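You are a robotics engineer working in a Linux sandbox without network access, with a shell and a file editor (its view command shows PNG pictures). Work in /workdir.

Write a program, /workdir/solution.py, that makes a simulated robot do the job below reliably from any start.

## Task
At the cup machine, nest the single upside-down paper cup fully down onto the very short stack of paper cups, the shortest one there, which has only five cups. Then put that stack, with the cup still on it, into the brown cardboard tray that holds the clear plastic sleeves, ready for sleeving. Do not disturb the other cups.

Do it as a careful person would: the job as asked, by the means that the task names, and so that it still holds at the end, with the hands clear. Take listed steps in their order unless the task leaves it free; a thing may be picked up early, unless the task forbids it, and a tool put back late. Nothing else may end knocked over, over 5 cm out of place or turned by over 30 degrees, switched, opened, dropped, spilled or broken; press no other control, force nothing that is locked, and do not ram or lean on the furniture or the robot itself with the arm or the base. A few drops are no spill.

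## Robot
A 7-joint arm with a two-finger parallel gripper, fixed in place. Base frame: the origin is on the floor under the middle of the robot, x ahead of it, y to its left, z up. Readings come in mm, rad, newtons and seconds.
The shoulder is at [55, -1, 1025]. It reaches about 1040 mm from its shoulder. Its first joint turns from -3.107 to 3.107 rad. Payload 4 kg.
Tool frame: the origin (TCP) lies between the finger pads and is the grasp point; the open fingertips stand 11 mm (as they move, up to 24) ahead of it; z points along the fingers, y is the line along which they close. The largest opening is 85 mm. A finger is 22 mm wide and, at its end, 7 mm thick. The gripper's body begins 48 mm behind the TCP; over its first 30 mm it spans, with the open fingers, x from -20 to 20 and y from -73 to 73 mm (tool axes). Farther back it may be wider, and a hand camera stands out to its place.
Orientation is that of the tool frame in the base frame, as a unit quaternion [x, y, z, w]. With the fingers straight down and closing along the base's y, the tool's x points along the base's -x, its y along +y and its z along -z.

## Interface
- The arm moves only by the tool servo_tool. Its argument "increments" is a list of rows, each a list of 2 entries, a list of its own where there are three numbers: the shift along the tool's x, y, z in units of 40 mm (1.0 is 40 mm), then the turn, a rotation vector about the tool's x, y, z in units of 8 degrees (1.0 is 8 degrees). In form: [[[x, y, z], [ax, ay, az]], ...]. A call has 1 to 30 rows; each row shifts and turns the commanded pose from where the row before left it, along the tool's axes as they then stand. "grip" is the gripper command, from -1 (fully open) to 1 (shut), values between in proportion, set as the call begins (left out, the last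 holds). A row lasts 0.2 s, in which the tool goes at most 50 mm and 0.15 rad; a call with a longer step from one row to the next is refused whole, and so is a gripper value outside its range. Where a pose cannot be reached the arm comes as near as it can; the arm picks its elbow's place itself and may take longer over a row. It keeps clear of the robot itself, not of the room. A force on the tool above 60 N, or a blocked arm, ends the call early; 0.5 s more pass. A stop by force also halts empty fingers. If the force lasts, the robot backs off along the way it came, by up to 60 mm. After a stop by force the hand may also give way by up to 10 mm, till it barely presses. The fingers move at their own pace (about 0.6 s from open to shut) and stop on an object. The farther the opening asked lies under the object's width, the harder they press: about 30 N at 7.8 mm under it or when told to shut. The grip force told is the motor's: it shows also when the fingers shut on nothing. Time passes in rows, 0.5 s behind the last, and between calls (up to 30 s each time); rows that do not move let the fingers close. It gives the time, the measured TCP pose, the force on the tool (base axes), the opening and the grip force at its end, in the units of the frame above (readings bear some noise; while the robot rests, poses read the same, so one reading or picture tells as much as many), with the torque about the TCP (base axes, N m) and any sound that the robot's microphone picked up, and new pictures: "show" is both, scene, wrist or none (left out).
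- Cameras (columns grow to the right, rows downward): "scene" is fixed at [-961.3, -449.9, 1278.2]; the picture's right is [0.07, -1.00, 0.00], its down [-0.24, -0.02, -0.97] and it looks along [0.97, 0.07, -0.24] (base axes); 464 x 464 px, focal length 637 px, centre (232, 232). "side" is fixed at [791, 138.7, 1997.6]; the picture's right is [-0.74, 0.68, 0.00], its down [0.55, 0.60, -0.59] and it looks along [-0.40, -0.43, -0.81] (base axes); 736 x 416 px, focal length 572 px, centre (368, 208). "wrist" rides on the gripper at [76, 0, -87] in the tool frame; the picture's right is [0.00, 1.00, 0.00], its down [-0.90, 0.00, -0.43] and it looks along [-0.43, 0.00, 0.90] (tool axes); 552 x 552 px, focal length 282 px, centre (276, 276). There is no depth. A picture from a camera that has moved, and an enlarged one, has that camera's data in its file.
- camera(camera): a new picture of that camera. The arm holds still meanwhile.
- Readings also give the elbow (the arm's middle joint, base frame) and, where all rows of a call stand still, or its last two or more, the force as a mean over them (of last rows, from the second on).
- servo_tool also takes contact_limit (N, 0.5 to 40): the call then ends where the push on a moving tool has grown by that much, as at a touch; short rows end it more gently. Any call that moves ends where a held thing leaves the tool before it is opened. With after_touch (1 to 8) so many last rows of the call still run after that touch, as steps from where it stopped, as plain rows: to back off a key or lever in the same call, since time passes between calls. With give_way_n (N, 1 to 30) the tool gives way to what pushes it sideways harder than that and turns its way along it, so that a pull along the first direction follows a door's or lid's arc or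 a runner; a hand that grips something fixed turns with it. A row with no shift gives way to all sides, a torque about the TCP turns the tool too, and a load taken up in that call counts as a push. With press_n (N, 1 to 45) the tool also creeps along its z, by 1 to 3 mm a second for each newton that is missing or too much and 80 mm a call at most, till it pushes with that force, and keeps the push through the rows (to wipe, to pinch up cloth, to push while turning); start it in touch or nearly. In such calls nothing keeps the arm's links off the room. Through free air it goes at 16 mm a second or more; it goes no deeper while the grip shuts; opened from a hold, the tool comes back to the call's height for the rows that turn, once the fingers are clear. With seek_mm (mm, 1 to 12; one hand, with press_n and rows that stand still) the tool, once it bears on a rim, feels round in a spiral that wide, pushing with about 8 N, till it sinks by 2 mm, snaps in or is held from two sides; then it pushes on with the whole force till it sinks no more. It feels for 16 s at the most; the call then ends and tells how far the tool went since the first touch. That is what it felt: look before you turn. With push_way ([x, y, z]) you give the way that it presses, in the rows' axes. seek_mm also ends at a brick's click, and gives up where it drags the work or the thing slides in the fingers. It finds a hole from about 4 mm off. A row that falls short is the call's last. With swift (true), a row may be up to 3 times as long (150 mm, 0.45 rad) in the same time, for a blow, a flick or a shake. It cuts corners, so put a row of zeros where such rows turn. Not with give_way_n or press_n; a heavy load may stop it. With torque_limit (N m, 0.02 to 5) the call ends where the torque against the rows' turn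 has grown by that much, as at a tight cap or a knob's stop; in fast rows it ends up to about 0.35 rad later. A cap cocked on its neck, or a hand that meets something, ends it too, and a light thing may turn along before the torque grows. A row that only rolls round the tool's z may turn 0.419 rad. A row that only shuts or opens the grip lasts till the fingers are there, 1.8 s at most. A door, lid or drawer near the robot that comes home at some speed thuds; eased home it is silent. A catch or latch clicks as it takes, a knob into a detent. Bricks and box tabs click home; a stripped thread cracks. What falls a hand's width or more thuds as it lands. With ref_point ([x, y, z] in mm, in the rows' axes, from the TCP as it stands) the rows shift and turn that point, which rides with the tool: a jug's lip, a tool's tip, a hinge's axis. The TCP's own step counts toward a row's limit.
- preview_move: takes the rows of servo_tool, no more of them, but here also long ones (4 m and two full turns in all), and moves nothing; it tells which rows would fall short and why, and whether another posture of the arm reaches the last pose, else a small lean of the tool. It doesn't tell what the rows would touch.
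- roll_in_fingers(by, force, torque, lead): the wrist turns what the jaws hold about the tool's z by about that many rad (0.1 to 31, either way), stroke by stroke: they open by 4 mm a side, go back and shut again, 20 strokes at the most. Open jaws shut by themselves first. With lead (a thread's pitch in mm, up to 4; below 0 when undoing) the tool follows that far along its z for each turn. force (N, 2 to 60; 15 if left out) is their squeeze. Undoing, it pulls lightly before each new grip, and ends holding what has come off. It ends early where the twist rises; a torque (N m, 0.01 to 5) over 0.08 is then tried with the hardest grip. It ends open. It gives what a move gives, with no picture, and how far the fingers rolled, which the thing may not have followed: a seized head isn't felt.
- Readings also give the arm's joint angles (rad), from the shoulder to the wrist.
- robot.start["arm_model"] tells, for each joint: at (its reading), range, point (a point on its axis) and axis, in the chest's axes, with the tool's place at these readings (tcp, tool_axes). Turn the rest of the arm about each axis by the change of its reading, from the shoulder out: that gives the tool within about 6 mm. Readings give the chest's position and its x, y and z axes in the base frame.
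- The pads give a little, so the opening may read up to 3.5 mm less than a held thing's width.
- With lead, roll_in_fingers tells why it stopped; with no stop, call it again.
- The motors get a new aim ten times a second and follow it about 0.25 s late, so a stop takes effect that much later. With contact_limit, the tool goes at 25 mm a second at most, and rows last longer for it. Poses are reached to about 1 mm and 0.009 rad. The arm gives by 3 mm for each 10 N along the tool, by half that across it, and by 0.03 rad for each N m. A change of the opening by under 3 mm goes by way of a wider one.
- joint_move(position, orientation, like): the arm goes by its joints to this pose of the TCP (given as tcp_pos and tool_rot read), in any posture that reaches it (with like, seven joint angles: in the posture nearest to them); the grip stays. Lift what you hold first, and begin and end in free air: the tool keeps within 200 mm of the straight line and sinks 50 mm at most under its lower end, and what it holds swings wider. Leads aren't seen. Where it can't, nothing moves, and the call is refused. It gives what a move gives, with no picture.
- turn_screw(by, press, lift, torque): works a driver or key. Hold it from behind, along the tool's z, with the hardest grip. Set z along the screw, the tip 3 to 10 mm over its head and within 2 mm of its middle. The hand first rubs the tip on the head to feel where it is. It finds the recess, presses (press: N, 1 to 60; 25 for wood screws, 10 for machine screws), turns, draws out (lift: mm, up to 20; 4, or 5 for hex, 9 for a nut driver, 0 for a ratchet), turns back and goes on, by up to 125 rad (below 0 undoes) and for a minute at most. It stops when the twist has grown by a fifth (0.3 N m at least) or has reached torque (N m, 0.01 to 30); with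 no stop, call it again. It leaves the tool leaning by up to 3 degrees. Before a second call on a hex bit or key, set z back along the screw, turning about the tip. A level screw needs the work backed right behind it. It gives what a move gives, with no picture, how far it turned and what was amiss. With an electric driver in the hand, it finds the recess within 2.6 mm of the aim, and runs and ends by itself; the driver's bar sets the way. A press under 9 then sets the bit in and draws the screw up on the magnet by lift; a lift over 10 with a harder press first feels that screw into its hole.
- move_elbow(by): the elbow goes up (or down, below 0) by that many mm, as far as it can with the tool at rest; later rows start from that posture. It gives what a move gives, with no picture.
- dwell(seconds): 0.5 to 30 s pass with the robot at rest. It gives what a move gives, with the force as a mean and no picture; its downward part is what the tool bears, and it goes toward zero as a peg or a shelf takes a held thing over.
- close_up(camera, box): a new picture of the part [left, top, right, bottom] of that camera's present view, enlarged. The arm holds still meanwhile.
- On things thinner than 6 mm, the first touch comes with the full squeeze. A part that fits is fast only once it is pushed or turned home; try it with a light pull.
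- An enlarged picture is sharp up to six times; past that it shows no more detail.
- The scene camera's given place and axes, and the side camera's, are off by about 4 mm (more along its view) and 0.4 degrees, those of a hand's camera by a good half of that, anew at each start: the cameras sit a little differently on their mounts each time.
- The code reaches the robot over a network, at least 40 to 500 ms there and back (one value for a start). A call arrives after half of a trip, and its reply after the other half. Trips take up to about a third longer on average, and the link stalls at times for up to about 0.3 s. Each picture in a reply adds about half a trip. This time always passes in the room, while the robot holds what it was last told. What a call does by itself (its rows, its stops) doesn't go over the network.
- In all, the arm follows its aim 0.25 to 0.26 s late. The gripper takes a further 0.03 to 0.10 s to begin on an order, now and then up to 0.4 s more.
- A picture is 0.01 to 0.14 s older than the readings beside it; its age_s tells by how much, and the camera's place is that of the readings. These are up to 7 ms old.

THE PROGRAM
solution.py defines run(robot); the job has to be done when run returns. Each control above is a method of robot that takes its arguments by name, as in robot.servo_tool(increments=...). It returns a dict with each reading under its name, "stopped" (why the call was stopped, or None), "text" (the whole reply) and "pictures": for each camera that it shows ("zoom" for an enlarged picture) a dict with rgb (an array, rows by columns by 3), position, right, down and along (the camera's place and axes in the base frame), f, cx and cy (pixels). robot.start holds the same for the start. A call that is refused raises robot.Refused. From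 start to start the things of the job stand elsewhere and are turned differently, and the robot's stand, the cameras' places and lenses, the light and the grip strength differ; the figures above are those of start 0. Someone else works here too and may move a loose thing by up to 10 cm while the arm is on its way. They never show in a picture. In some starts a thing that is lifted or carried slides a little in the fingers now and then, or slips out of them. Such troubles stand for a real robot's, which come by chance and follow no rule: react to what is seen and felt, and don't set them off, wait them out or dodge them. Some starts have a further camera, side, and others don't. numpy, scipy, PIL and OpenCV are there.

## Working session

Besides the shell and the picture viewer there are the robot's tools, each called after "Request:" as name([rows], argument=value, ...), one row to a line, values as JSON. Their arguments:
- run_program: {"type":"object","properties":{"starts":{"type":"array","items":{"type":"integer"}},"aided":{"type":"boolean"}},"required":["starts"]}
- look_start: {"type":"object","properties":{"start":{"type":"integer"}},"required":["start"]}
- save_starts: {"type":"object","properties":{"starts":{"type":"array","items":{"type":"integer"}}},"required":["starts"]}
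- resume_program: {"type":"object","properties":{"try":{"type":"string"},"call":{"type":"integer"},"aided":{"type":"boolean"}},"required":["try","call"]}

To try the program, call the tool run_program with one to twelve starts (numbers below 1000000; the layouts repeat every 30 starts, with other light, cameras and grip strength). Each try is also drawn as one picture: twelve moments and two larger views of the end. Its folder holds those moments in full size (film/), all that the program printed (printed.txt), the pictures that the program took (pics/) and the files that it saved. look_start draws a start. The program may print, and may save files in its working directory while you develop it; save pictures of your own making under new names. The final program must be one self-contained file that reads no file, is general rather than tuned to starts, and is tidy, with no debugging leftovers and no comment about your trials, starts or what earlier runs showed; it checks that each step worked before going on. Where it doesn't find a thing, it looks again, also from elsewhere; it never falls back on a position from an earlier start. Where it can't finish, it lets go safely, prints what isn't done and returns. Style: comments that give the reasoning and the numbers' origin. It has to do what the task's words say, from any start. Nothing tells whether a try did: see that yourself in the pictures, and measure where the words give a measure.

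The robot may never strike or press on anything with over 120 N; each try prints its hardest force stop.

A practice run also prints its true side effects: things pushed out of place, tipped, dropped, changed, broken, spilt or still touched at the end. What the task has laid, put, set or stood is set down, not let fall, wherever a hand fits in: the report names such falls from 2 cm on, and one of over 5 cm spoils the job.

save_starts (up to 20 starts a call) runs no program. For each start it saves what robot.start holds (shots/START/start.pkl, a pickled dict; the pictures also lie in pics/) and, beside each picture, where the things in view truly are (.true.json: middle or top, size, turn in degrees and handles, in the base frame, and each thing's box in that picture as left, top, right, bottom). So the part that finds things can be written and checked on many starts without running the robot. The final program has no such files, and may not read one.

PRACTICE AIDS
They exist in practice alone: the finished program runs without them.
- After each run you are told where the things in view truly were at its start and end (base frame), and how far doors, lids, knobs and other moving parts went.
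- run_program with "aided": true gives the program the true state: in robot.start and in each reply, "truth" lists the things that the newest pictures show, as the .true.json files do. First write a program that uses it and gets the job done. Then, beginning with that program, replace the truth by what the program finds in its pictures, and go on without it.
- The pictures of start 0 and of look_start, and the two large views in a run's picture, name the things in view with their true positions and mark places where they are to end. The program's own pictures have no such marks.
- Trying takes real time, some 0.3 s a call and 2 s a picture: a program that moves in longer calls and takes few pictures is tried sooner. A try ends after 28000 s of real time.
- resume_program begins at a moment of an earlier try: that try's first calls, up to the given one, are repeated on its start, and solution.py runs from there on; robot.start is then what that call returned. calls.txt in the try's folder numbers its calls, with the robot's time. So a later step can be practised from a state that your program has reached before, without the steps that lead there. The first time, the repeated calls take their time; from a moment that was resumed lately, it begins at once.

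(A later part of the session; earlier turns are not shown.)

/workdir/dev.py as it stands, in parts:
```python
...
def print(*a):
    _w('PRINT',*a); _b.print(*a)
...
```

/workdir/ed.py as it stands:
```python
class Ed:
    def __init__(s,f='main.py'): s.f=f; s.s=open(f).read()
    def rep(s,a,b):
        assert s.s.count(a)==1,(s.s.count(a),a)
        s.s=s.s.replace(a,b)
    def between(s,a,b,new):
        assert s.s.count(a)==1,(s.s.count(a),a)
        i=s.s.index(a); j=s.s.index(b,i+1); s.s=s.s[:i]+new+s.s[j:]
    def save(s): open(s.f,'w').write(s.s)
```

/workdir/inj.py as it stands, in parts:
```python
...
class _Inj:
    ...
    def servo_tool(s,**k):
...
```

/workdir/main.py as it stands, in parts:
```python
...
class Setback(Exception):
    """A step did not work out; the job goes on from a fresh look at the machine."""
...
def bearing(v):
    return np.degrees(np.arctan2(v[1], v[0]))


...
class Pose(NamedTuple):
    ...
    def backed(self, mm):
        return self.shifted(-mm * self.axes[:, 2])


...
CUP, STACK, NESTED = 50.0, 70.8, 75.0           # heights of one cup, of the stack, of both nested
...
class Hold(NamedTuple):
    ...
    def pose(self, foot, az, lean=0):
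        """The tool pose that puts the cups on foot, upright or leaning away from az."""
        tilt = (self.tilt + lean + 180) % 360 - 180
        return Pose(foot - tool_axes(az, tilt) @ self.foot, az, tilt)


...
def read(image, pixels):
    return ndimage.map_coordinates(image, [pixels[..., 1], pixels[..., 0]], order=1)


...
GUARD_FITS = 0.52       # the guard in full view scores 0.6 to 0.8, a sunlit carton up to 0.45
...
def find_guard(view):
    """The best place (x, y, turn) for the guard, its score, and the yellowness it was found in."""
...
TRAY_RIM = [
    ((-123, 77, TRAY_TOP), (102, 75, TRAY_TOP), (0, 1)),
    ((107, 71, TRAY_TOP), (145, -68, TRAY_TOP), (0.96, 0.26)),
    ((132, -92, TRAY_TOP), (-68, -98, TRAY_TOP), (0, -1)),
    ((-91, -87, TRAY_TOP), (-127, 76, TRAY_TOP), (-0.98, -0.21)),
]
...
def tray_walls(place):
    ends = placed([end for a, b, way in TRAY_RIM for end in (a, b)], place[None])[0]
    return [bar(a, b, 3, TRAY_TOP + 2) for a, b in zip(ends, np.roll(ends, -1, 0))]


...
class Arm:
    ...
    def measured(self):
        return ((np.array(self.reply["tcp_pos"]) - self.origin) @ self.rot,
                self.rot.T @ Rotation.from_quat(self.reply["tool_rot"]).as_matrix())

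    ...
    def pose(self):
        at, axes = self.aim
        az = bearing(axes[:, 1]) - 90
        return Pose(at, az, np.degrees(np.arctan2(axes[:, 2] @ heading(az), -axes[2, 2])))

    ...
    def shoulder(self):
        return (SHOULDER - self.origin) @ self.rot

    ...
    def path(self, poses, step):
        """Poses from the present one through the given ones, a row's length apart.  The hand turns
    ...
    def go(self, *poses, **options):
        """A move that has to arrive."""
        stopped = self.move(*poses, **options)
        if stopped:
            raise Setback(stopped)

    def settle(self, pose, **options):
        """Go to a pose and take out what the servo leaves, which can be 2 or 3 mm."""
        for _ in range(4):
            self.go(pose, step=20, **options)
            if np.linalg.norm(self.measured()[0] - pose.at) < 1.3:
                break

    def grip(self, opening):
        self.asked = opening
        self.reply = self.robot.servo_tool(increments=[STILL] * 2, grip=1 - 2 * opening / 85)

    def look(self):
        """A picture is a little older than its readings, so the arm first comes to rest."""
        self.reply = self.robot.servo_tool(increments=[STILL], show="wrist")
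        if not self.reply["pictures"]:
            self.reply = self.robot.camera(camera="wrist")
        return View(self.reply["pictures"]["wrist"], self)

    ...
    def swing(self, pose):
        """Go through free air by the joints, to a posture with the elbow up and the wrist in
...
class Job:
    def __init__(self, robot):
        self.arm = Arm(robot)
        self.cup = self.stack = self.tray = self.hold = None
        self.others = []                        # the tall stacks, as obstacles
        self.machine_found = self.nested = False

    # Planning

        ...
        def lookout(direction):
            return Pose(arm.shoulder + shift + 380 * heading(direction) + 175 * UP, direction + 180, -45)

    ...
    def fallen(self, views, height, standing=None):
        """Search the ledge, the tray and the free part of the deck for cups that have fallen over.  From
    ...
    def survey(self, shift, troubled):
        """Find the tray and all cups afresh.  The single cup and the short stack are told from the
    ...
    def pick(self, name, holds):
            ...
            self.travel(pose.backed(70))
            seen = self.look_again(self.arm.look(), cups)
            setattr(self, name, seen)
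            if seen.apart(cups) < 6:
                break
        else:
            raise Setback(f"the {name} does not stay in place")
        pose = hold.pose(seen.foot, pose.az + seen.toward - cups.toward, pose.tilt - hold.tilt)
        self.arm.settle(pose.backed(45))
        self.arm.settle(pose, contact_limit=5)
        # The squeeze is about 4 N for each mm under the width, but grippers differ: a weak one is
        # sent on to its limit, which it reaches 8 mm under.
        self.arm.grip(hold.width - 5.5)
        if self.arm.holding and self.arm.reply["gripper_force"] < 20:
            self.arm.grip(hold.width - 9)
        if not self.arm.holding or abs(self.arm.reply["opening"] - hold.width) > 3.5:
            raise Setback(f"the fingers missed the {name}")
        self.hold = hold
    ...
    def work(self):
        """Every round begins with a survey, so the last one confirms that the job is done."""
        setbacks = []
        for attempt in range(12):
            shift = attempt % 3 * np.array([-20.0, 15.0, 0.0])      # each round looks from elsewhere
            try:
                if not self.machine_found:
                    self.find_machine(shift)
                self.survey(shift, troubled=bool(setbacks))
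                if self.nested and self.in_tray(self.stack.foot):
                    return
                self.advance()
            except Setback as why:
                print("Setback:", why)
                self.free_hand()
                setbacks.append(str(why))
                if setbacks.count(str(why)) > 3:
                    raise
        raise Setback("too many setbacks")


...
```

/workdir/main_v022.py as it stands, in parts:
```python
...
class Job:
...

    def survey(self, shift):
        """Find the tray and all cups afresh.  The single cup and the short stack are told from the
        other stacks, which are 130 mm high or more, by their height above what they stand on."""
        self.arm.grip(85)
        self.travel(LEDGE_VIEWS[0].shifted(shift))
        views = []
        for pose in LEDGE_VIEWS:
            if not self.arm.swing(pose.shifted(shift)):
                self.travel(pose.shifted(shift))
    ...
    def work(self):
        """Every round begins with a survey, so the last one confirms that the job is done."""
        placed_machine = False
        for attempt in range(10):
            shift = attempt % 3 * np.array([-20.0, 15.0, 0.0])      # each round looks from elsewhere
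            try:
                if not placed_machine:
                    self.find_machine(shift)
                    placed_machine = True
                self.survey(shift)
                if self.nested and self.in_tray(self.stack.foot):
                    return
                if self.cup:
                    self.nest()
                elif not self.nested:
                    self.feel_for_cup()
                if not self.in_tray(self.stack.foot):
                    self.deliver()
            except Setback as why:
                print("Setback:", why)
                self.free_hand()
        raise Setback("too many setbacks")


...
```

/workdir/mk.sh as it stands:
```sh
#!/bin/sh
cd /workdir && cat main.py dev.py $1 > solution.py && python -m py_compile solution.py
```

Request:
run_program(starts=[17,20,21,22,23], aided=true)

```text
start 17: the program ran to its end; ended at 402 s after 118 calls; force stops 0; side effects: deck stack on the floor; deck stack/cap on the floor; picture: runs/028_start17/film.png
truly, at the start (base frame, mm): paper cup stack middle [657.0, 67.0, 970.0], turned -162.0 degrees; cardboard tray middle [524.0, -392.0, 784.0], turned -90.0 degrees; top cup middle [476.0, -18.0, 872.0], turned 106.0 degrees; top cup middle [478.0, -72.0, 876.0], turned -60.0 degrees; top cup middle [563.0, 390.0, 947.0], turned 130.0 degrees; paper cup stack middle [477.0, -16.0, 821.0], turned 106.0 degrees; top cup middle [528.0, -103.0, 880.0], turned -90.0 degrees; paper cup stack middle [479.0, -70.0, 823.0], turned -60.0 degrees; paper cup stack middle [563.0, 390.0, 895.0], turned 130.0 degrees; deck stop button middle [717.0, 79.0, 955.0], slid to -0.0 (shut 0.0, open 3.0); deck start button middle [717.0, 53.0, 955.0], slid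 to -0.0 (shut 0.0, open 3.0)
truly, at the end (base frame, mm): paper cup stack middle [318.0, 11.0, 24.0], turned -78.0 degrees; cardboard tray middle [524.0, -392.0, 784.0], turned -90.0 degrees; top cup middle [563.0, 390.0, 947.0], turned 130.0 degrees; top cup middle [510.0, 503.0, 956.0], turned -61.0 degrees; paper cup stack middle [563.0, 390.0, 895.0], turned 130.0 degrees; paper cup stack middle [510.0, 503.0, 903.0], turned -61.0 degrees; top cup middle [385.0, 495.0, 876.0], turned -115.0 degrees; top cup middle [280.0, 485.0, 876.0], turned 111.0 degrees; counted cup stack middle [385.0, 495.0, 823.0], turned -115.0 degrees; paper cup stack middle [563.0, 390.0, 809.0], turned 130.0 degrees; paper cup stack middle [510.0, 504.0, 813.0], turned -61.0 degrees; counted cup stack middle [280.0, 485.0, 823.0], turned 111.0 degrees; top cup middle [180.0, 480.0, 876.0], turned -90.0 degrees; deck stop button middle [717.0, 79.0, 955.0], slid to -0.0 (shut 0.0, open 3.0); counted cup stack middle [180.0, 480.0, 823.0], turned -90.0 degrees
truly, parts that move: deck stop button slides from 0 (shut) to 3 (open) mm: -0 at the start, -0 to -0 on the way, -0 at the end; deck start button slides from 0 (shut) to 3 (open) mm: -0 at the start, -0 to -0 on the way, -0 at the end; main switch turns from 0 (shut) to 90 (open) degrees: 90 at the start, 90 to 90 on the way, 90 at the end; heater switch turns from 0 (shut) to 60 (open) degrees: 0 at the start, 0 to 0 on the way, 0 at the end; green start button slides from 0 (shut) to 4 (open) mm: -0 at the start, -0 to -0 on the way, -0 at the end; red stop button slides from 0 (shut) to 4 (open) mm: -0 at the start, -0 to -0 on the way, -0 at the end
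SCENARIO stack_back
Setback: injected
Setback: the short stack is not to be seen
Setback: the short stack is not to be seen
Setback: the short stack is not to be seen
Setback: the short stack is not to be seen
Not done: the cup is not known to be nested, and the stack is not known to stand in the tray (the short stack is not to be seen).

start 20: the program ran to its end; ended at 261 s after 100 calls; force stops 0; side effects: none; picture: runs/028_start20/film.png
truly, at the start (base frame, mm): paper cup stack middle [471.0, -417.0, 970.0], turned 117.0 degrees; cardboard tray middle [22.0, -648.0, 784.0], turned -135.0 degrees; top cup middle [153.0, -470.0, 859.0], turned 134.0 degrees; top cup middle [136.0, -518.0, 859.0], turned 174.0 degrees; top cup middle [217.0, -389.0, 876.0], turned -105.0 degrees; top cup middle [230.0, -507.0, 918.0], turned -80.0 degrees; top cup middle [230.0, -446.0, 880.0], turned -135.0 degrees; paper cup stack middle [153.0, -470.0, 815.0], turned 134.0 degrees; top cup middle [253.0, -349.0, 872.0], turned 61.0 degrees; paper cup stack middle [135.0, -518.0, 815.0], turned 174.0 degrees; top cup middle [200.0, -637.0, 968.0], turned 119.0 degrees; paper cup stack middle [219.0, -388.0, 823.0], turned -105.0 degrees; paper cup stack middle [230.0, -508.0, 865.0], turned -80.0 degrees; top cup middle [292.0, -524.0, 939.0], turned 15.0 degrees; paper cup stack middle [231.0, -445.0, 825.0], turned -135.0 degrees; top cup middle [273.0, -476.0, 880.0], turned 135.0 degrees
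truly, at the end (base frame, mm): paper cup stack middle [24.0, -666.0, 797.0], turned 35.0 degrees; cardboard tray middle [22.0, -648.0, 784.0], turned -135.0 degrees; top cup middle [603.0, -122.0, 947.0], turned 85.0 degrees; top cup middle [646.0, -5.0, 956.0], turned -106.0 degrees; paper cup stack middle [603.0, -122.0, 895.0], turned 85.0 degrees; paper cup stack middle [646.0, -4.0, 903.0], turned -106.0 degrees; top cup middle [552.0, 78.0, 876.0], turned -160.0 degrees; top cup middle [470.0, 145.0, 876.0], turned 66.0 degrees; counted cup stack middle [552.0, 78.0, 823.0], turned -160.0 degrees; paper cup stack middle [604.0, -122.0, 809.0], turned 85.0 degrees; counted cup stack middle [470.0, 145.0, 823.0], turned 66.0 degrees; paper cup stack middle [647.0, -4.0, 813.0], turned -106.0 degrees; top cup middle [534.0, 216.0, 876.0], turned 133.0 degrees; top cup middle [396.0, 212.0, 876.0], turned -135.0 degrees; counted cup stack middle [534.0, 216.0, 823.0], turned 133.0 degrees; counted cup stack middle [396.0, 212.0, 823.0], turned -135.0 degrees
truly, parts that move: deck start button slides from 0 (shut) to 3 (open) mm: -0 at the start, -0 to -0 on the way, -0 at the end; deck stop button slides from 0 (shut) to 3 (open) mm: -0 at the start, -0 to -0 on the way, -0 at the end; main switch turns from 0 (shut) to 90 (open) degrees: 90 at the start, 90 to 90 on the way, 90 at the end; heater switch turns from 0 (shut) to 60 (open) degrees: 0 at the start, 0 to 0 on the way, 0 at the end; green start button slides from 0 (shut) to 4 (open) mm: -0 at the start, -0 to -0 on the way, -0 at the end; red stop button slides from 0 (shut) to 4 (open) mm: -0 at the start, -0 to -0 on the way, -0 at the end; mould carousel turns from 0 (shut) to 360 (open) degrees: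 0 at the start, 0 to 0 on the way, 0 at the end
SCENARIO cup_hover
Setback: injected
Done: the cup is nested on the short stack, and the stack stands in the tray.

start 21: the program ran to its end; ended at 277 s after 109 calls; force stops 0; side effects: none; picture: runs/028_start21/film.png
truly, at the start (base frame, mm): paper cup stack middle [481.0, -430.0, 970.0], turned -98.0 degrees; cardboard tray middle [58.0, -683.0, 784.0], turned -135.0 degrees; top cup middle [189.0, -505.0, 859.0], turned 134.0 degrees; top cup middle [171.0, -554.0, 859.0], turned 174.0 degrees; top cup middle [252.0, -424.0, 876.0], turned -105.0 degrees; main switch middle [-139.0, -781.0, 1310.0], turned to 90.0 degrees (shut 0.0, open 90.0); top cup middle [265.0, -543.0, 918.0], turned -80.0 degrees; top cup middle [265.0, -481.0, 880.0], turned -135.0 degrees; paper cup stack middle [189.0, -505.0, 815.0], turned 134.0 degrees
truly, at the end (base frame, mm): paper cup stack middle [60.0, -700.0, 797.0], turned -88.0 degrees; cardboard tray middle [58.0, -683.0, 784.0], turned -135.0 degrees; top cup middle [639.0, -158.0, 947.0], turned 85.0 degrees; top cup middle [681.0, -40.0, 956.0], turned -106.0 degrees; paper cup stack middle [639.0, -158.0, 895.0], turned 85.0 degrees; paper cup stack middle [681.0, -40.0, 903.0], turned -106.0 degrees; top cup middle [587.0, 42.0, 876.0], turned -160.0 degrees; top cup middle [506.0, 110.0, 876.0], turned 66.0 degrees; counted cup stack middle [587.0, 42.0, 823.0], turned -160.0 degrees; paper cup stack middle [639.0, -158.0, 809.0], turned 85.0 degrees; counted cup stack middle [506.0, 110.0, 823.0], turned 66.0 degrees; paper cup stack middle [682.0, -39.0, 813.0], turned -106.0 degrees; top cup middle [431.0, 177.0,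 876.0], turned -135.0 degrees; counted cup stack middle [431.0, 177.0, 823.0], turned -135.0 degrees; top cup middle [491.0, 244.0, 876.0], turned -68.0 degrees
truly, parts that move: main switch turns from 0 (shut) to 90 (open) degrees: 90 at the start, 90 to 90 on the way, 90 at the end; deck start button slides from 0 (shut) to 3 (open) mm: -0 at the start, -0 to -0 on the way, -0 at the end; deck stop button slides from 0 (shut) to 3 (open) mm: -0 at the start, -0 to -0 on the way, -0 at the end; heater switch turns from 0 (shut) to 60 (open) degrees: 0 at the start, 0 to 0 on the way, 0 at the end; green start button slides from 0 (shut) to 4 (open) mm: -0 at the start, -0 to -0 on the way, -0 at the end; red stop button slides from 0 (shut) to 4 (open) mm: -0 at the start, -0 to -0 on the way, -0 at the end; mould carousel turns from 0 (shut) to 360 (open) degrees: 0 at the start, 0 to 0 on the way, 0 at the end; speed dial turns from 0 (shut) to 180 (open) degrees: 90 at the start, 90 to 90 on the way, 90 at the end
SCENARIO cup_low
Setback: injected
Done: the cup is nested on the short stack, and the stack stands in the tray.

start 22: the program ran to its end; ended at 254 s after 105 calls; force stops 0; side effects: deck stack was dropped, not set down; paper cup stack was let fall 7 cm into its place; picture: runs/028_start22/film.png
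truly, at the start (base frame, mm): paper cup stack middle [554.0, -438.0, 970.0], turned -108.0 degrees; cardboard tray middle [129.0, -683.0, 784.0], turned -135.0 degrees; top cup middle [359.0, -385.0, 872.0], turned 61.0 degrees; top cup middle [323.0, -424.0, 876.0], turned -105.0 degrees; paper cup stack middle [361.0, -384.0, 821.0], turned 61.0 degrees; top cup middle [336.0, -481.0, 880.0], turned -135.0 degrees; paper cup stack middle [325.0, -424.0, 823.0], turned -105.0 degrees; top cup middle [379.0, -511.0, 880.0], turned 135.0 degrees; top cup middle [502.0, -290.0, 775.0], turned -135.0 degrees; top cup middle [398.0, -559.0, 939.0], turned 15.0 degrees; top cup middle [336.0, -543.0, 918.0], turned -80.0 degrees; deck start button middle [580.0, -505.0, 955.0], slid to -0.0 (shut 0.0, open 3.0); top cup middle [445.0, -581.0, 977.0], turned -168.0 degrees; top cup middle [709.0, -158.0, 947.0], turned 85.0 degrees; paper cup stack middle [337.0, -481.0, 825.0], turned -135.0 degrees; paper cup stack middle [424.0, -483.0, 817.0], turned 8.0 degrees
truly, at the end (base frame, mm): paper cup stack middle [124.0, -687.0, 797.0], turned -109.0 degrees; cardboard tray middle [129.0, -683.0, 784.0], turned -135.0 degrees; top cup middle [709.0, -158.0, 947.0], turned 85.0 degrees; top cup middle [752.0, -40.0, 956.0], turned -106.0 degrees; paper cup stack middle [710.0, -158.0, 895.0], turned 85.0 degrees; paper cup stack middle [752.0, -40.0, 903.0], turned -106.0 degrees; top cup middle [658.0, 43.0, 876.0], turned -160.0 degrees; top cup middle [576.0, 110.0, 876.0], turned 66.0 degrees; counted cup stack middle [658.0, 43.0, 823.0], turned -160.0 degrees; paper cup stack middle [710.0, -158.0, 809.0], turned 85.0 degrees; counted cup stack middle [576.0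, 110.0, 823.0], turned 66.0 degrees; paper cup stack middle [753.0, -39.0, 813.0], turned -106.0 degrees; top cup middle [640.0, 180.0, 876.0], turned 133.0 degrees; top cup middle [502.0, 177.0, 876.0], turned -135.0 degrees; counted cup stack middle [640.0, 180.0, 823.0], turned 133.0 degrees; counted cup stack middle [502.0, 177.0, 823.0], turned -135.0 degrees
truly, parts that move: deck start button slides from 0 (shut) to 3 (open) mm: -0 at the start, -0 to -0 on the way, -0 at the end; deck stop button slides from 0 (shut) to 3 (open) mm: -0 at the start, -0 to -0 on the way, -0 at the end; main switch turns from 0 (shut) to 90 (open) degrees: 90 at the start, 90 to 90 on the way, 90 at the end; heater switch turns from 0 (shut) to 60 (open) degrees: 0 at the start, 0 to 0 on the way, 0 at the end; green start button slides from 0 (shut) to 4 (open) mm: -0 at the start, -0 to -0 on the way, -0 at the end; mould carousel turns from 0 (shut) to 360 (open) degrees: 0 at the start, 0 to 0 on the way, 0 at the end
SCENARIO stack_low
Setback: injected
Done: the cup is nested on the short stack, and the stack stands in the tray.

start 23: the program ran to its end; ended at 407 s after 123 calls; force stops 0; side effects: deck stack on the floor; deck stack/cap on the floor; picture: runs/028_start23/film.png
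truly, at the start (base frame, mm): paper cup stack middle [559.0, -458.0, 970.0], turned 27.0 degrees; cardboard tray middle [129.0, -683.0, 784.0], turned -135.0 degrees; top cup middle [259.0, -505.0, 859.0], turned 134.0 degrees; top cup middle [242.0, -554.0, 859.0], turned 174.0 degrees; top cup middle [323.0, -424.0, 876.0], turned -105.0 degrees; top cup middle [336.0, -543.0, 918.0], turned -80.0 degrees; top cup middle [336.0, -481.0, 880.0], turned -135.0 degrees; paper cup stack middle [259.0, -505.0, 815.0], turned 134.0 degrees; paper cup stack middle [241.0, -554.0, 815.0], turned 174.0 degrees; top cup middle [359.0, -385.0, 872.0], turned 61.0 degrees; paper cup stack middle [325.0, -424.0, 823.0], turned -105.0 degrees; main switch middle [-68.0, -781.0, 1310.0], turned to 90.0 degrees (shut 0.0, open 90.0); top cup middle [306.0, -672.0, 968.0], turned 119.0 degrees
truly, at the end (base frame, mm): paper cup stack middle [345.0, -202.0, 24.0], turned 92.0 degrees; cardboard tray middle [129.0, -683.0, 784.0], turned -135.0 degrees; top cup middle [709.0, -158.0, 947.0], turned 85.0 degrees; top cup middle [752.0, -40.0, 956.0], turned -106.0 degrees; paper cup stack middle [710.0, -158.0, 895.0], turned 85.0 degrees; paper cup stack middle [752.0, -40.0, 903.0], turned -106.0 degrees; top cup middle [658.0, 43.0, 876.0], turned -160.0 degrees; top cup middle [576.0, 110.0, 876.0], turned 66.0 degrees; counted cup stack middle [658.0, 43.0, 823.0], turned -160.0 degrees; paper cup stack middle [710.0, -158.0, 809.0], turned 85.0 degrees; paper cup stack middle [753.0, -39.0, 813.0], turned -106.0 degrees; counted cup stack middle [576.0, 110.0, 823.0], turned 66.0 degrees; top cup middle [502.0, 177.0, 876.0], turned -135.0 degrees; deck stop button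 middle [598.0, -486.0, 955.0], slid to -0.0 (shut 0.0, open 3.0); counted cup stack middle [502.0, 177.0, 823.0], turned -135.0 degrees
truly, parts that move: main switch turns from 0 (shut) to 90 (open) degrees: 90 at the start, 90 to 90 on the way, 90 at the end; deck stop button slides from 0 (shut) to 3 (open) mm: -0 at the start, -0 to -0 on the way, -0 at the end; deck start button slides from 0 (shut) to 3 (open) mm: -0 at the start, -0 to -0 on the way, -0 at the end; green start button slides from 0 (shut) to 4 (open) mm: -0 at the start, -0 to -0 on the way, -0 at the end; red stop button slides from 0 (shut) to 4 (open) mm: -0 at the start, -0 to -0 on the way, -0 at the end
SCENARIO stack_lift
Setback: injected
Setback: the short stack is not to be seen
Setback: the short stack is not to be seen
Setback: the short stack is not to be seen
Setback: the short stack is not to be seen
Not done: the cup is not known to be nested, and the stack is not known to stand in the tray (the short stack is not to be seen).
```

```bash
cd /workdir; grep -B14 -A10 INJECT runs/028_start23/log.txt | cut -c1-200
```

```text
   move [15.4 56.2 1065.6] az65 t24 op 60.0 0.0 T 129.1 q -0.9 0.8 0.3 0.8 -0.6 1.6 -1.7 e[-340.0 28.0 1325.0]  
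== deliver
== pick stack (Hold([-14.8 0.0 24.7],-45,75.00,50),Hold([11.3 0.0 31.0],20,75.00,50),Hold([21.5 0.0 59.2],20,75.00,45.50),Hold([-36.7 0.0 51.5],-40,75.00,45.50))
   grip [15.5 56.2 1064.7] az65 t24 op 60.0 0.0 T 130.3   
   move [-122.3 58.1 1049.2] az65 t24 op 60.0 0.2 T 132.7 q -0.8 0.4 0.3 1.4 -0.5 1.3 -1.5 e[-465.0 41.0 1411.0]  
   move [-119.4 84.0 1047.9] az180 t-45 op 60.0 0.0 T 137.6 q -0.6 0.1 0.1 2.1 0.3 0.2 -0.3 e[-598.0 57.0 1445.0]  
   move [-30.5 85.0 1008.9] az180 t-45 op 60.0 0.1 T 139.1 q -0.7 0.3 0.0 1.9 0.3 0.1 -0.4 e[-494.0 65.0 1417.0]  
   look [-31.7 84.6 1009.1] az180 t-45 op 60.0 0.1 T 140.1   #14 | st [28.9 85.3 970.0] t0 | cup [28.9 85.3 985.0] t0
    fit_outline ([27.3 87.8 937.1 0.0],0.73) 1.6s
   move [-11.1 89.6 994.0] az180 t-45 op 60.0 0.0 T 143.2 q -0.7 0.4 0.0 1.9 0.3 0.1 -0.4 e[-470.0 71.0 1415.0]  
   move [-11.7 87.7 995.6] az180 t-45 op 60.0 0.0 T 144.3 q -0.7 0.4 0.0 1.9 0.3 0.1 -0.4 e[-473.0 70.0 1417.0]  
   move [20.8 88.0 962.0] az180 t-45 op 60.0 0.1 T 147.0 q -0.7 0.5 0.1 1.8 0.3 0.1 -0.4 e[-431.0 75.0 1396.0]  
   grip [20.9 87.3 962.9] az180 t-45 op 50.0 19.1 T 149.0   
   grip [20.9 87.3 962.9] az180 t-45 op 50.0 31.3 T 150.2   
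INJECT slip at [20.1 86.3 974.9]
   move [20.1 86.4 974.6] az180 t-45 op 50.3 25.6 T 154.9 q -0.7 0.5 0.0 1.8 0.3 0.1 -0.4 e[-434.0 68.0 1397.0] injected 
PRINT Setback: injected
== free_hand
   move [19.9 87.2 974.5] az180 t-45 op 50.3 25.4 T 155.9 q -0.7 0.5 0.0 1.8 0.3 0.1 -0.4 e[-436.0 67.0 1400.0]  
== set_aside
   move [20.0 87.2 994.7] az180 t-45 op 50.3 25.8 T 156.9 q -0.7 0.4 -0.0 1.8 0.3 0.1 -0.3 e[-449.0 63.0 1401.0]  
   move [-121.2 90.0 982.2] az180 t-45 op 50.3 25.9 T 160.4 q -0.3 0.2 0.4 2.2 0.3 -0.1 -0.4 e[-549.0 91.0 1436.0]  
   move [-119.8 218.3 987.6] az190 t-45 op 49.3 0.0 T 162.1 q 0.1 0.3 0.5 2.1 0.2 -0.0 -0.4 e[-549.0 137.0 1431.0]  
   grip [-120.0 218.6 987.8] az190 t-45 op 60.3 0.0 T 163.7   
   move [-166.9 211.1 1033.4] az190 t-45 op 60.3 0.1 T 167.4 q 0.7 0.1 1.1 2.2 0.6 0.2 -0.7 e[-617.0 90.0 1444.0]  
```

```bash
cd /workdir; cat > /tmp/e.py <<'E'
import sys; sys.path.insert(0,'/workdir')
from ed import Ed
e=Ed()
e.rep('''            self.reply = self.robot.servo_tool(increments=rows, **options)
            at, axes''','''            try:
                self.reply = self.robot.servo_tool(increments=rows, **options)
            except self.robot.Refused as why:
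                self.aim = self.measured()
                return str(why)
            at, axes''')
e.rep('''        self.others.append(cups.obstacle)
''','''        self.others.append(cups.obstacle)       # until the next survey has found them
''')
e.save()
E
python /tmp/e.py; awk 'length>120{print FILENAME": "FNR": "length}' main.py; python - <<'E'
import ast,re
src=open('/workdir/main.py').read(); t=ast.parse(src)
names=set()
for n in ast.walk(t):
    if isinstance(n,(ast.FunctionDef,ast.ClassDef)): names.add(n.name)
for n in t.body:
    if isinstance(n,ast.Assign):
        for x in ast.walk(n.targets[0]):
            if isinstance(x,ast.Name): names.add(x.id)
    if isinstance(n,(ast.Import,ast.ImportFrom)):
        for a in n.names: names.add(a.asname or a.name)
print('used once:',[n for n in names if len(re.findall(r'\b'+n+r'\b',src))<2])
# unused locals
for f in ast.walk(t):
    if isinstance(f,ast.FunctionDef):
        st={x.id for x in ast.walk(f) if isinstance(x,ast.Name) and isinstance(x.ctx,ast.Store)}|{a.arg for a in f.args.args}
        ld={x.id for x in ast.walk(f) if isinstance(x,ast.Name) and isinstance(x.ctx,ast.Load)}
        if st-ld-{'_','self'}: print(f.name,st-ld)
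E
sed -n '/^class Job/,/    # Handling/p' main.py | sed -n '60,190p'
```

```text
used once: []
tray_walls {'way'}
                    self.arm.raise_elbow()
                return
        raise Setback("no clear way for the hand")

    # Looking

    def find_machine(self, shift):
        """Sweep the camera round the robot, at about the start pose's radius, until the guard shows."""
        arm = self.arm

        def lookout(direction):
            return Pose(arm.shoulder + shift + 380 * heading(direction) + 175 * UP, direction + 180, -45)

        arm.grip(85)
        now = bearing(arm.pose.at - arm.shoulder)
        for nudge, share in itertools.product((0, 5, -5), (0.5, 0.75, 0.25, 0)):
            if arm.swing(lookout(share * now + nudge)):     # out of the start posture, whatever it is
                break
        directions = [0, 45, -45, 90, -90, 135, -135, 22, -22, 68, -68]
        while directions:
            now, direction = bearing(arm.pose.at - arm.shoulder), directions.pop(0)
            if not arm.swing(lookout(direction)):
                arm.go(*map(lookout, np.linspace(now, direction, int(abs(direction - now) / 10) + 2)))
            place, value, _ = find_guard(arm.look())
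            if value > GUARD_FITS:
                break
            if value > 0.3 and direction % 1 == 0:      # perhaps the guard at the picture's edge: face it
                directions.insert(0, bearing(place[:2] - arm.shoulder[:2]))
        else:
            raise Setback("the machine's yellow guard is nowhere to be seen")
        self.enter_frame(place)
        arm.swing(GUARD_VIEWS[0].shifted(shift))
        views = []
        for pose in GUARD_VIEWS:
            arm.go(pose.shifted(shift))
            views.append(arm.look())
        place, arm.eye_shift = refine_guard(views)
        self.enter_frame(place)
        self.machine_found = True

    def enter_frame(self, guard):
        rot = turn_z(guard[2])
        self.arm.reframe(rot, np.append(guard[:2], 0) - rot @ GUARD_MIDDLE)

    def in_tray(self, point):
        x, y, _ = (point - np.append(self.tray[:2], 0)) @ turn_z(self.tray[2])
        return abs(x) < 115 and -90 < y < 75

    def floor_under(self, point):
        return DECK if point[0] > 0 and point[1] > 0 else SLEEVES if self.in_tray(point) else LEDGE

    def rested(self, cups):
        """The cups at the height that their surface gives them, which is surer than a picture's."""
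        z = self.floor_under(cups.foot) + foot_height(cups.lean, cups.height)
        return cups._replace(foot=np.append(cups.foot[:2], z))

    def fallen(self, views, height, standing=None):
        """Search the ledge, the tray and the free part of the deck for cups that have fallen over.  From
        above, standing cups can pass for fallen ones: the stack's place is ruled out, and against a
        single cup that seems to stand, the better outline decides."""
        spots = np.vstack([grid(range(-166, 0, 6), range(-490, 340, 6)), grid(range(3, 190, 6), range(3, 120, 6))])
        found, value = fit_fallen(views, np.array([(*spot, self.floor_under((*spot, 0))) for spot in spots]), height)
        needed = max(FALLEN_FITS, fit_near(views, standing, 6)[1] if standing else 0)
        if value < needed or (self.stack and found.apart(self.stack) < 2 * BASE_RADIUS):
            return standing
        return self.rested(found)

    def survey(self, shift, troubled):
        """Find the tray and all cups afresh.  The single cup and the short stack are told from the
        other stacks, which are 130 mm high or more, by their height above what they stand on."""
        self.arm.grip(85)
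        self.travel(LEDGE_VIEWS[0].shifted(shift))
        views = []
        for pose in LEDGE_VIEWS:
            if not self.arm.swing(pose.shifted(shift)):
                self.travel(pose.shifted(shift))
            views.append(self.arm.look())
        self.tray, value = find_tray(views[2], np.append(views[2].eye[:2] + (80, 0), 0), 150, 28)
        if value < 0.3:
            self.tray = None
            raise Setback("the tray is not to be seen")
        self.cup = self.stack = None
        self.others = []
        for top in find_tops(views):
            foot = np.append(top[:2], self.floor_under(top))
            height = top[2] - foot[2]
            if abs(height - CUP) < 10 and not self.cup:
                self.cup = Cups(foot, CUP)
            elif abs(height - STACK) < 11 and not self.stack:
                self.stack = Cups(foot, NESTED if self.nested else STACK)
            elif height > CUP + 10:
                self.others.append(bar(top, top, RIM_RADIUS + 3, top[2] + 5))    # they lean a little
        if not self.stack:
            self.cup, self.stack = None, self.fallen(views, NESTED)
        elif not self.nested and (troubled or not self.cup):
            self.cup = self.fallen(views, CUP, self.cup)
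        if not self.stack:
            raise Setback("the short stack is not to be seen")
        if self.nested and (self.cup or self.stack.lean):
            self.nested, self.stack = False, self.stack._replace(height=STACK)

    def look_again(self, view, cups):
        """Where the cups are in this view; someone may have moved them by up to 100 mm.  Half-hidden
        cups fit less well, which will do if nothing in that range fits better than their old place."""
        found, value = fit_near([view], cups, 12)
        if value < FITS:
            found, value = fit_near([view], cups, 110)
        if value < (CHANCE_FITS if found.apart(cups) < 8 else FITS):
            raise Setback("the cups are no longer where they were")
        return self.rested(found)

    def check_hand(self):
        if self.hold and not self.arm.holding:
            raise Setback("the cups slipped out of the fingers")

    def check_hold(self, view):
        self.check_hand()
        self.hold = find_hold(view, self.hold) or self.hold

    # Handling
```

```bash
cd /workdir; cat > /tmp/e.py <<'E'
import sys; sys.path.insert(0,'/workdir')
from ed import Ed
e=Ed()
e.rep('for a, b, way in TRAY_RIM for end','for a, b, _ in TRAY_RIM for end')
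e.between('''        arm.grip(85)
        now = bearing(arm.pose.at - arm.shoulder)''','''        else:
            raise Setback("the machine's yellow guard''','''        def look_toward(direction):
            now = bearing(arm.pose.at - arm.shoulder)
            if not arm.swing(lookout(direction)):
                arm.go(*map(lookout, np.linspace(now, direction, int(abs(direction - now) / 10) + 2)))
            return find_guard(arm.look())[:2]

        arm.grip(85)
        start = bearing(arm.pose.at - arm.shoulder)
        for nudge, share in itertools.product((0, 5, -5), (0.5, 0.75, 0.25, 0)):
            if arm.swing(lookout(share * start + nudge)):   # out of the start posture, whatever it is
                break
        for direction in (0, 45, -45, 90, -90, 135, -135, 22, -22, 68, -68):
            place, value = look_toward(direction)
            if 0.3 < value < GUARD_FITS:                    # perhaps it is at the picture's edge: face it
                place, value = look_toward(bearing(place[:2] - arm.shoulder[:2]))
            if value > GUARD_FITS:
                break
''')
e.rep('def survey(self, shift, troubled):','def survey(self, shift):')
e.rep('''        if not self.stack:
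            self.cup, self.stack = None, self.fallen(views, NESTED)
        elif not self.nested and (troubled or not self.cup):
''','''        if self.handled and not self.stack:
            self.cup, self.stack = None, self.fallen(views, NESTED)
        elif self.handled and not self.nested:
''')
e.rep('self.survey(shift, troubled=bool(setbacks))','self.survey(shift)')
e.rep('''        self.machine_found = self.nested = False
''','''        self.machine_found = self.nested = False
        self.handled = False                    # only then can cups have fallen over
''')
e.rep('''        self.arm.settle(pose.backed(45))
''','''        self.handled = True
        self.arm.settle(pose.backed(45))
''')
e.save()
E
python /tmp/e.py; awk 'length>120{print FILENAME": "FNR": "length}' main.py; sed -n '/    # Handling/,$p' main.py; ./mk.sh; echo built
```

```text
    # Handling

    def pick(self, name, holds):
        """Close the fingers on self.cup or self.stack, with the first of the holds that has room."""
        self.arm.grip(OPEN)
        for _ in range(4):
            cups = getattr(self, name)
            for hold in holds:
                pose = self.grasp_pose(cups, hold)
                if pose:
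                    break
            else:
                raise Setback(f"no room for the fingers at the {name}")
            self.travel(pose.backed(70))
            seen = self.look_again(self.arm.look(), cups)
            setattr(self, name, seen)
            if seen.apart(cups) < 6:
                break
        else:
            raise Setback(f"the {name} does not stay in place")
        pose = hold.pose(seen.foot, pose.az + seen.toward - cups.toward, pose.tilt - hold.tilt)
        self.handled = True
        self.arm.settle(pose.backed(45))
        self.arm.settle(pose, contact_limit=5)
        # The squeeze is about 4 N for each mm under the width, but grippers differ: a weak one is
        # sent on to its limit, which it reaches 8 mm under.
        self.arm.grip(hold.width - 5.5)
        if self.arm.holding and self.arm.reply["gripper_force"] < 20:
            self.arm.grip(hold.width - 9)
        if not self.arm.holding or abs(self.arm.reply["opening"] - hold.width) > 3.5:
            raise Setback(f"the fingers missed the {name}")
        self.hold = hold
        setattr(self, name, None)

    def lower(self, foot, az, force, lean=0):
        """Lower the held cups toward foot until they touch; gives how far above it they came to rest.
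        They may have slid down in the fingers on the way, which a new picture shows."""
        touched = self.arm.move(self.hold.pose(foot - 20 * UP, az, lean), step=5, contact_limit=force)
        before, view = self.hold, self.arm.look()
        self.check_hold(view)
        if not touched:
            raise Setback("nothing was felt under the cups")
        return min((view.tcp + view.tool @ hold.foot)[2] for hold in (before, self.hold)) - foot[2]

    def release(self):
        self.hold = None
        self.arm.grip(OPEN)
        self.arm.go(self.arm.pose.backed(70), step=20)

    def nest(self):
        arm = self.arm
        self.pick("cup", [hold for hold in CUP_HOLDS if self.nest_pose(hold)])
        arm.go(arm.pose.shifted(60 * UP))
        for _ in range(4):
            # From beside the stack, one picture shows both it and the held cup, so what is left of
            # the camera's error drops out of the step from one to the other.
            seated = self.nest_pose(self.hold)
            beside = seated and self.clearest(
                [seated.shifted(HOVER * UP + side * seated.axes[:, 1]) for side in (55, -55)], self.obstacles())
            if not beside:
                raise Setback("no room for the hand at the stack")
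            self.travel(beside)
            view = arm.look()
            self.check_hold(view)
            before, self.stack = self.stack, self.look_again(view, self.stack)
            if self.stack.apart(before) > 10:
                continue
            seat = self.stack.foot + (NESTED - CUP) * UP
            arm.go(self.hold.pose(seat + HOVER * UP, seated.az), step=20)
            self.check_hold(arm.look())
            arm.settle(self.hold.pose(seat + HOVER * UP, seated.az))
            excess = self.lower(seat, seated.az, 6)
            if 2.5 < excess < 10:               # more than the pictures' error: push once more, harder
                excess = self.lower(seat, seated.az, 10)
            if excess < 6:
                break
            arm.go(self.hold.pose(seat + HOVER * UP, seated.az), step=10)
        else:
            raise Setback("the cup does not go fully down on the stack")
        self.stack, self.nested = self.stack._replace(height=NESTED), True
        self.draw_forward()
        self.release()

    def draw_forward(self):
        """With the fingers still on its top cup, slide the stack to where it can be gripped low."""
        stack = self.stack
        if stack.foot[2] != DECK or stack.foot[0] > 70:
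            return
        start = self.arm.pose.shifted(1.5 * UP)         # takes the pressure off the deck
        self.arm.go(start, start.shifted(DECK_FRONT - stack.foot), step=5)
        self.stack = stack._replace(foot=DECK_FRONT)

    def feel_for_cup(self):
        """No single cup is in sight, so it may be on the stack.  It adds only 4 mm, too little for the
        pictures; the fingertips, set on the edge of the closed end, press it home and feel the height."""
        arm = self.arm
        arm.grip(30)
        over = self.stack.foot + (NESTED + 35) * UP
        pose = self.clearest([Pose(over, az, tilt) for az in COMPASS for tilt in (0, 20)], self.obstacles(self.stack),
                             lambda pose: [pose.shifted(-20 * UP), pose.shifted(40 * UP)])
        if not pose:
            raise Setback("no room for the hand at the stack")
        self.travel(pose.shifted(40 * UP))
        before, self.stack = self.stack, self.look_again(arm.look(), self.stack)
        if self.stack.apart(before) > 10:
            raise Setback("the stack is no longer where it was")
        pose = pose.shifted(self.stack.foot - before.foot)
        arm.settle(pose, contact_limit=6)
        arm.move(pose.shifted(-25 * UP), step=3, contact_limit=6)
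        at, axes = arm.measured()
        height = (at + FINGERTIPS @ axes.T - self.stack.foot)[:, 2].min()
        arm.go(pose.shifted(40 * UP))
        if not (STACK + NESTED) / 2 < height < NESTED + 3:
            raise Setback("the single cup is neither in sight nor down on the stack")
        self.stack, self.nested = self.stack._replace(height=NESTED), True

    def deliver(self):
        arm = self.arm
        self.pick("stack", STACK_HOLDS)
        arm.go(arm.pose.shifted(12 * UP), step=10)
        arm.go(arm.pose.backed(50))
        spot = np.append(self.tray[:2], SLEEVES) + 10 * heading(self.tray[2])
        pose = self.clearest([self.hold.pose(spot, az) for az in COMPASS], self.obstacles(),
                             lambda pose: [pose, pose.backed(70), pose.shifted(150 * UP)])
        if not pose:
            raise Setback("no room for the hand in the tray")
        self.travel(pose.shifted(150 * UP))
        view = arm.look()
        self.check_hold(view)
        # The hand hides most of the tray here: enough shows to confirm its place, not to search for it.
        if find_tray(view, self.tray, 6, 0)[1] < 0.12:
            raise Setback("the tray is no longer where it was")
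        arm.settle(self.hold.pose(np.append(spot[:2], TRAY_TOP + 15), pose.az))
        if self.lower(spot, pose.az, 3) > 15:
            raise Setback("the stack met something above the sleeves")
        self.stack = Cups(spot, NESTED)
        self.release()

    def set_aside(self):
        """Put the held cups on the free part of the ledge: upright if the hold allows it, or else on
        their side along the ledge, where the hand has room to take them anew and stand them up."""
        self.arm.go(self.arm.pose.shifted(20 * UP))
        for lean, azs in ((0, COMPASS), (LYING, (90, 270)), (-LYING, (90, 270))):
            feet = grid([-90], (120, 170, 220), [LEDGE + foot_height(lean, self.hold.height)])
            pose = self.clearest([self.hold.pose(foot, az, lean) for foot in feet for az in azs], self.obstacles(),
                                 lambda pose: [pose, pose.backed(70), pose.shifted(30 * UP)])
            if pose:
                break
        else:
            raise Setback("no room on the ledge")
        cups = Cups(pose.at + pose.axes @ self.hold.foot, self.hold.height, lean, pose.az + 180)
        self.travel(pose.shifted(30 * UP))
        self.check_hold(self.arm.look())
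        if self.lower(cups.foot, pose.az, 3, lean) > 12:
            raise Setback("the hand met something above the ledge")
        self.others.append(cups.obstacle)       # until the next survey has found them

    def put_right(self, name):
        """Turn the fallen cup or stack toward upright; from mouth up, that takes two goes."""
        self.pick(name, fallen_holds(getattr(self, name)))
        self.set_aside()
        self.release()

    def free_hand(self):
        """After a setback: put down what is held, open the fingers and draw them back."""
        arm = self.arm
        arm.move(arm.pose)                      # a slip may be reported only by the next call
        if self.hold and arm.holding:
            try:
                self.set_aside()
            except Setback:
                if arm.holding:
                    arm.move(arm.pose.shifted((LEDGE - arm.pose.at[2]) * UP), contact_limit=3)
        if self.hold and not arm.holding:
            self.nested = False                 # a fall may have parted the cup from the stack
        self.hold = None
        arm.grip(max(OPEN, arm.asked))
        if arm.pose.at[2] < HIGH - 70:
            arm.move(arm.pose.backed(70), contact_limit=10)

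    def advance(self):
        """Do what the survey shows is left to do."""
        if self.stack.lean:
            self.put_right("stack")
        elif self.cup and self.cup.lean:
            self.put_right("cup")
        else:
            if self.cup:
                self.nest()
            elif not self.nested:
                self.feel_for_cup()
            if not self.in_tray(self.stack.foot):
                self.deliver()

    def work(self):
        """Every round begins with a survey, so the last one confirms that the job is done."""
        setbacks = []
        for attempt in range(12):
            shift = attempt % 3 * np.array([-20.0, 15.0, 0.0])      # each round looks from elsewhere
            try:
                if not self.machine_found:
                    self.find_machine(shift)
                self.survey(shift)
                if self.nested and self.in_tray(self.stack.foot):
                    return
                self.advance()
            except Setback as why:
                print("Setback:", why)
                self.free_hand()
                setbacks.append(str(why))
                if setbacks.count(str(why)) > 3:
                    raise
        raise Setback("too many setbacks")


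def run(robot):
    job = Job(robot)
    try:
        job.work()
        print("Done: the cup is nested on the short stack, and the stack stands in the tray.")
    except Setback as why:
        left = "" if job.nested else "the cup is not known to be nested, and "
        print(f"Not done: {left}the stack is not known to stand in the tray ({why}).")
built
```

```bash
cd /workdir; cp main.py solution.py; cp main.py main_v029.py; python -m py_compile solution.py; grep -n "open(\|pickle\|truth\|import os" solution.py
```

```text
(no output)
```

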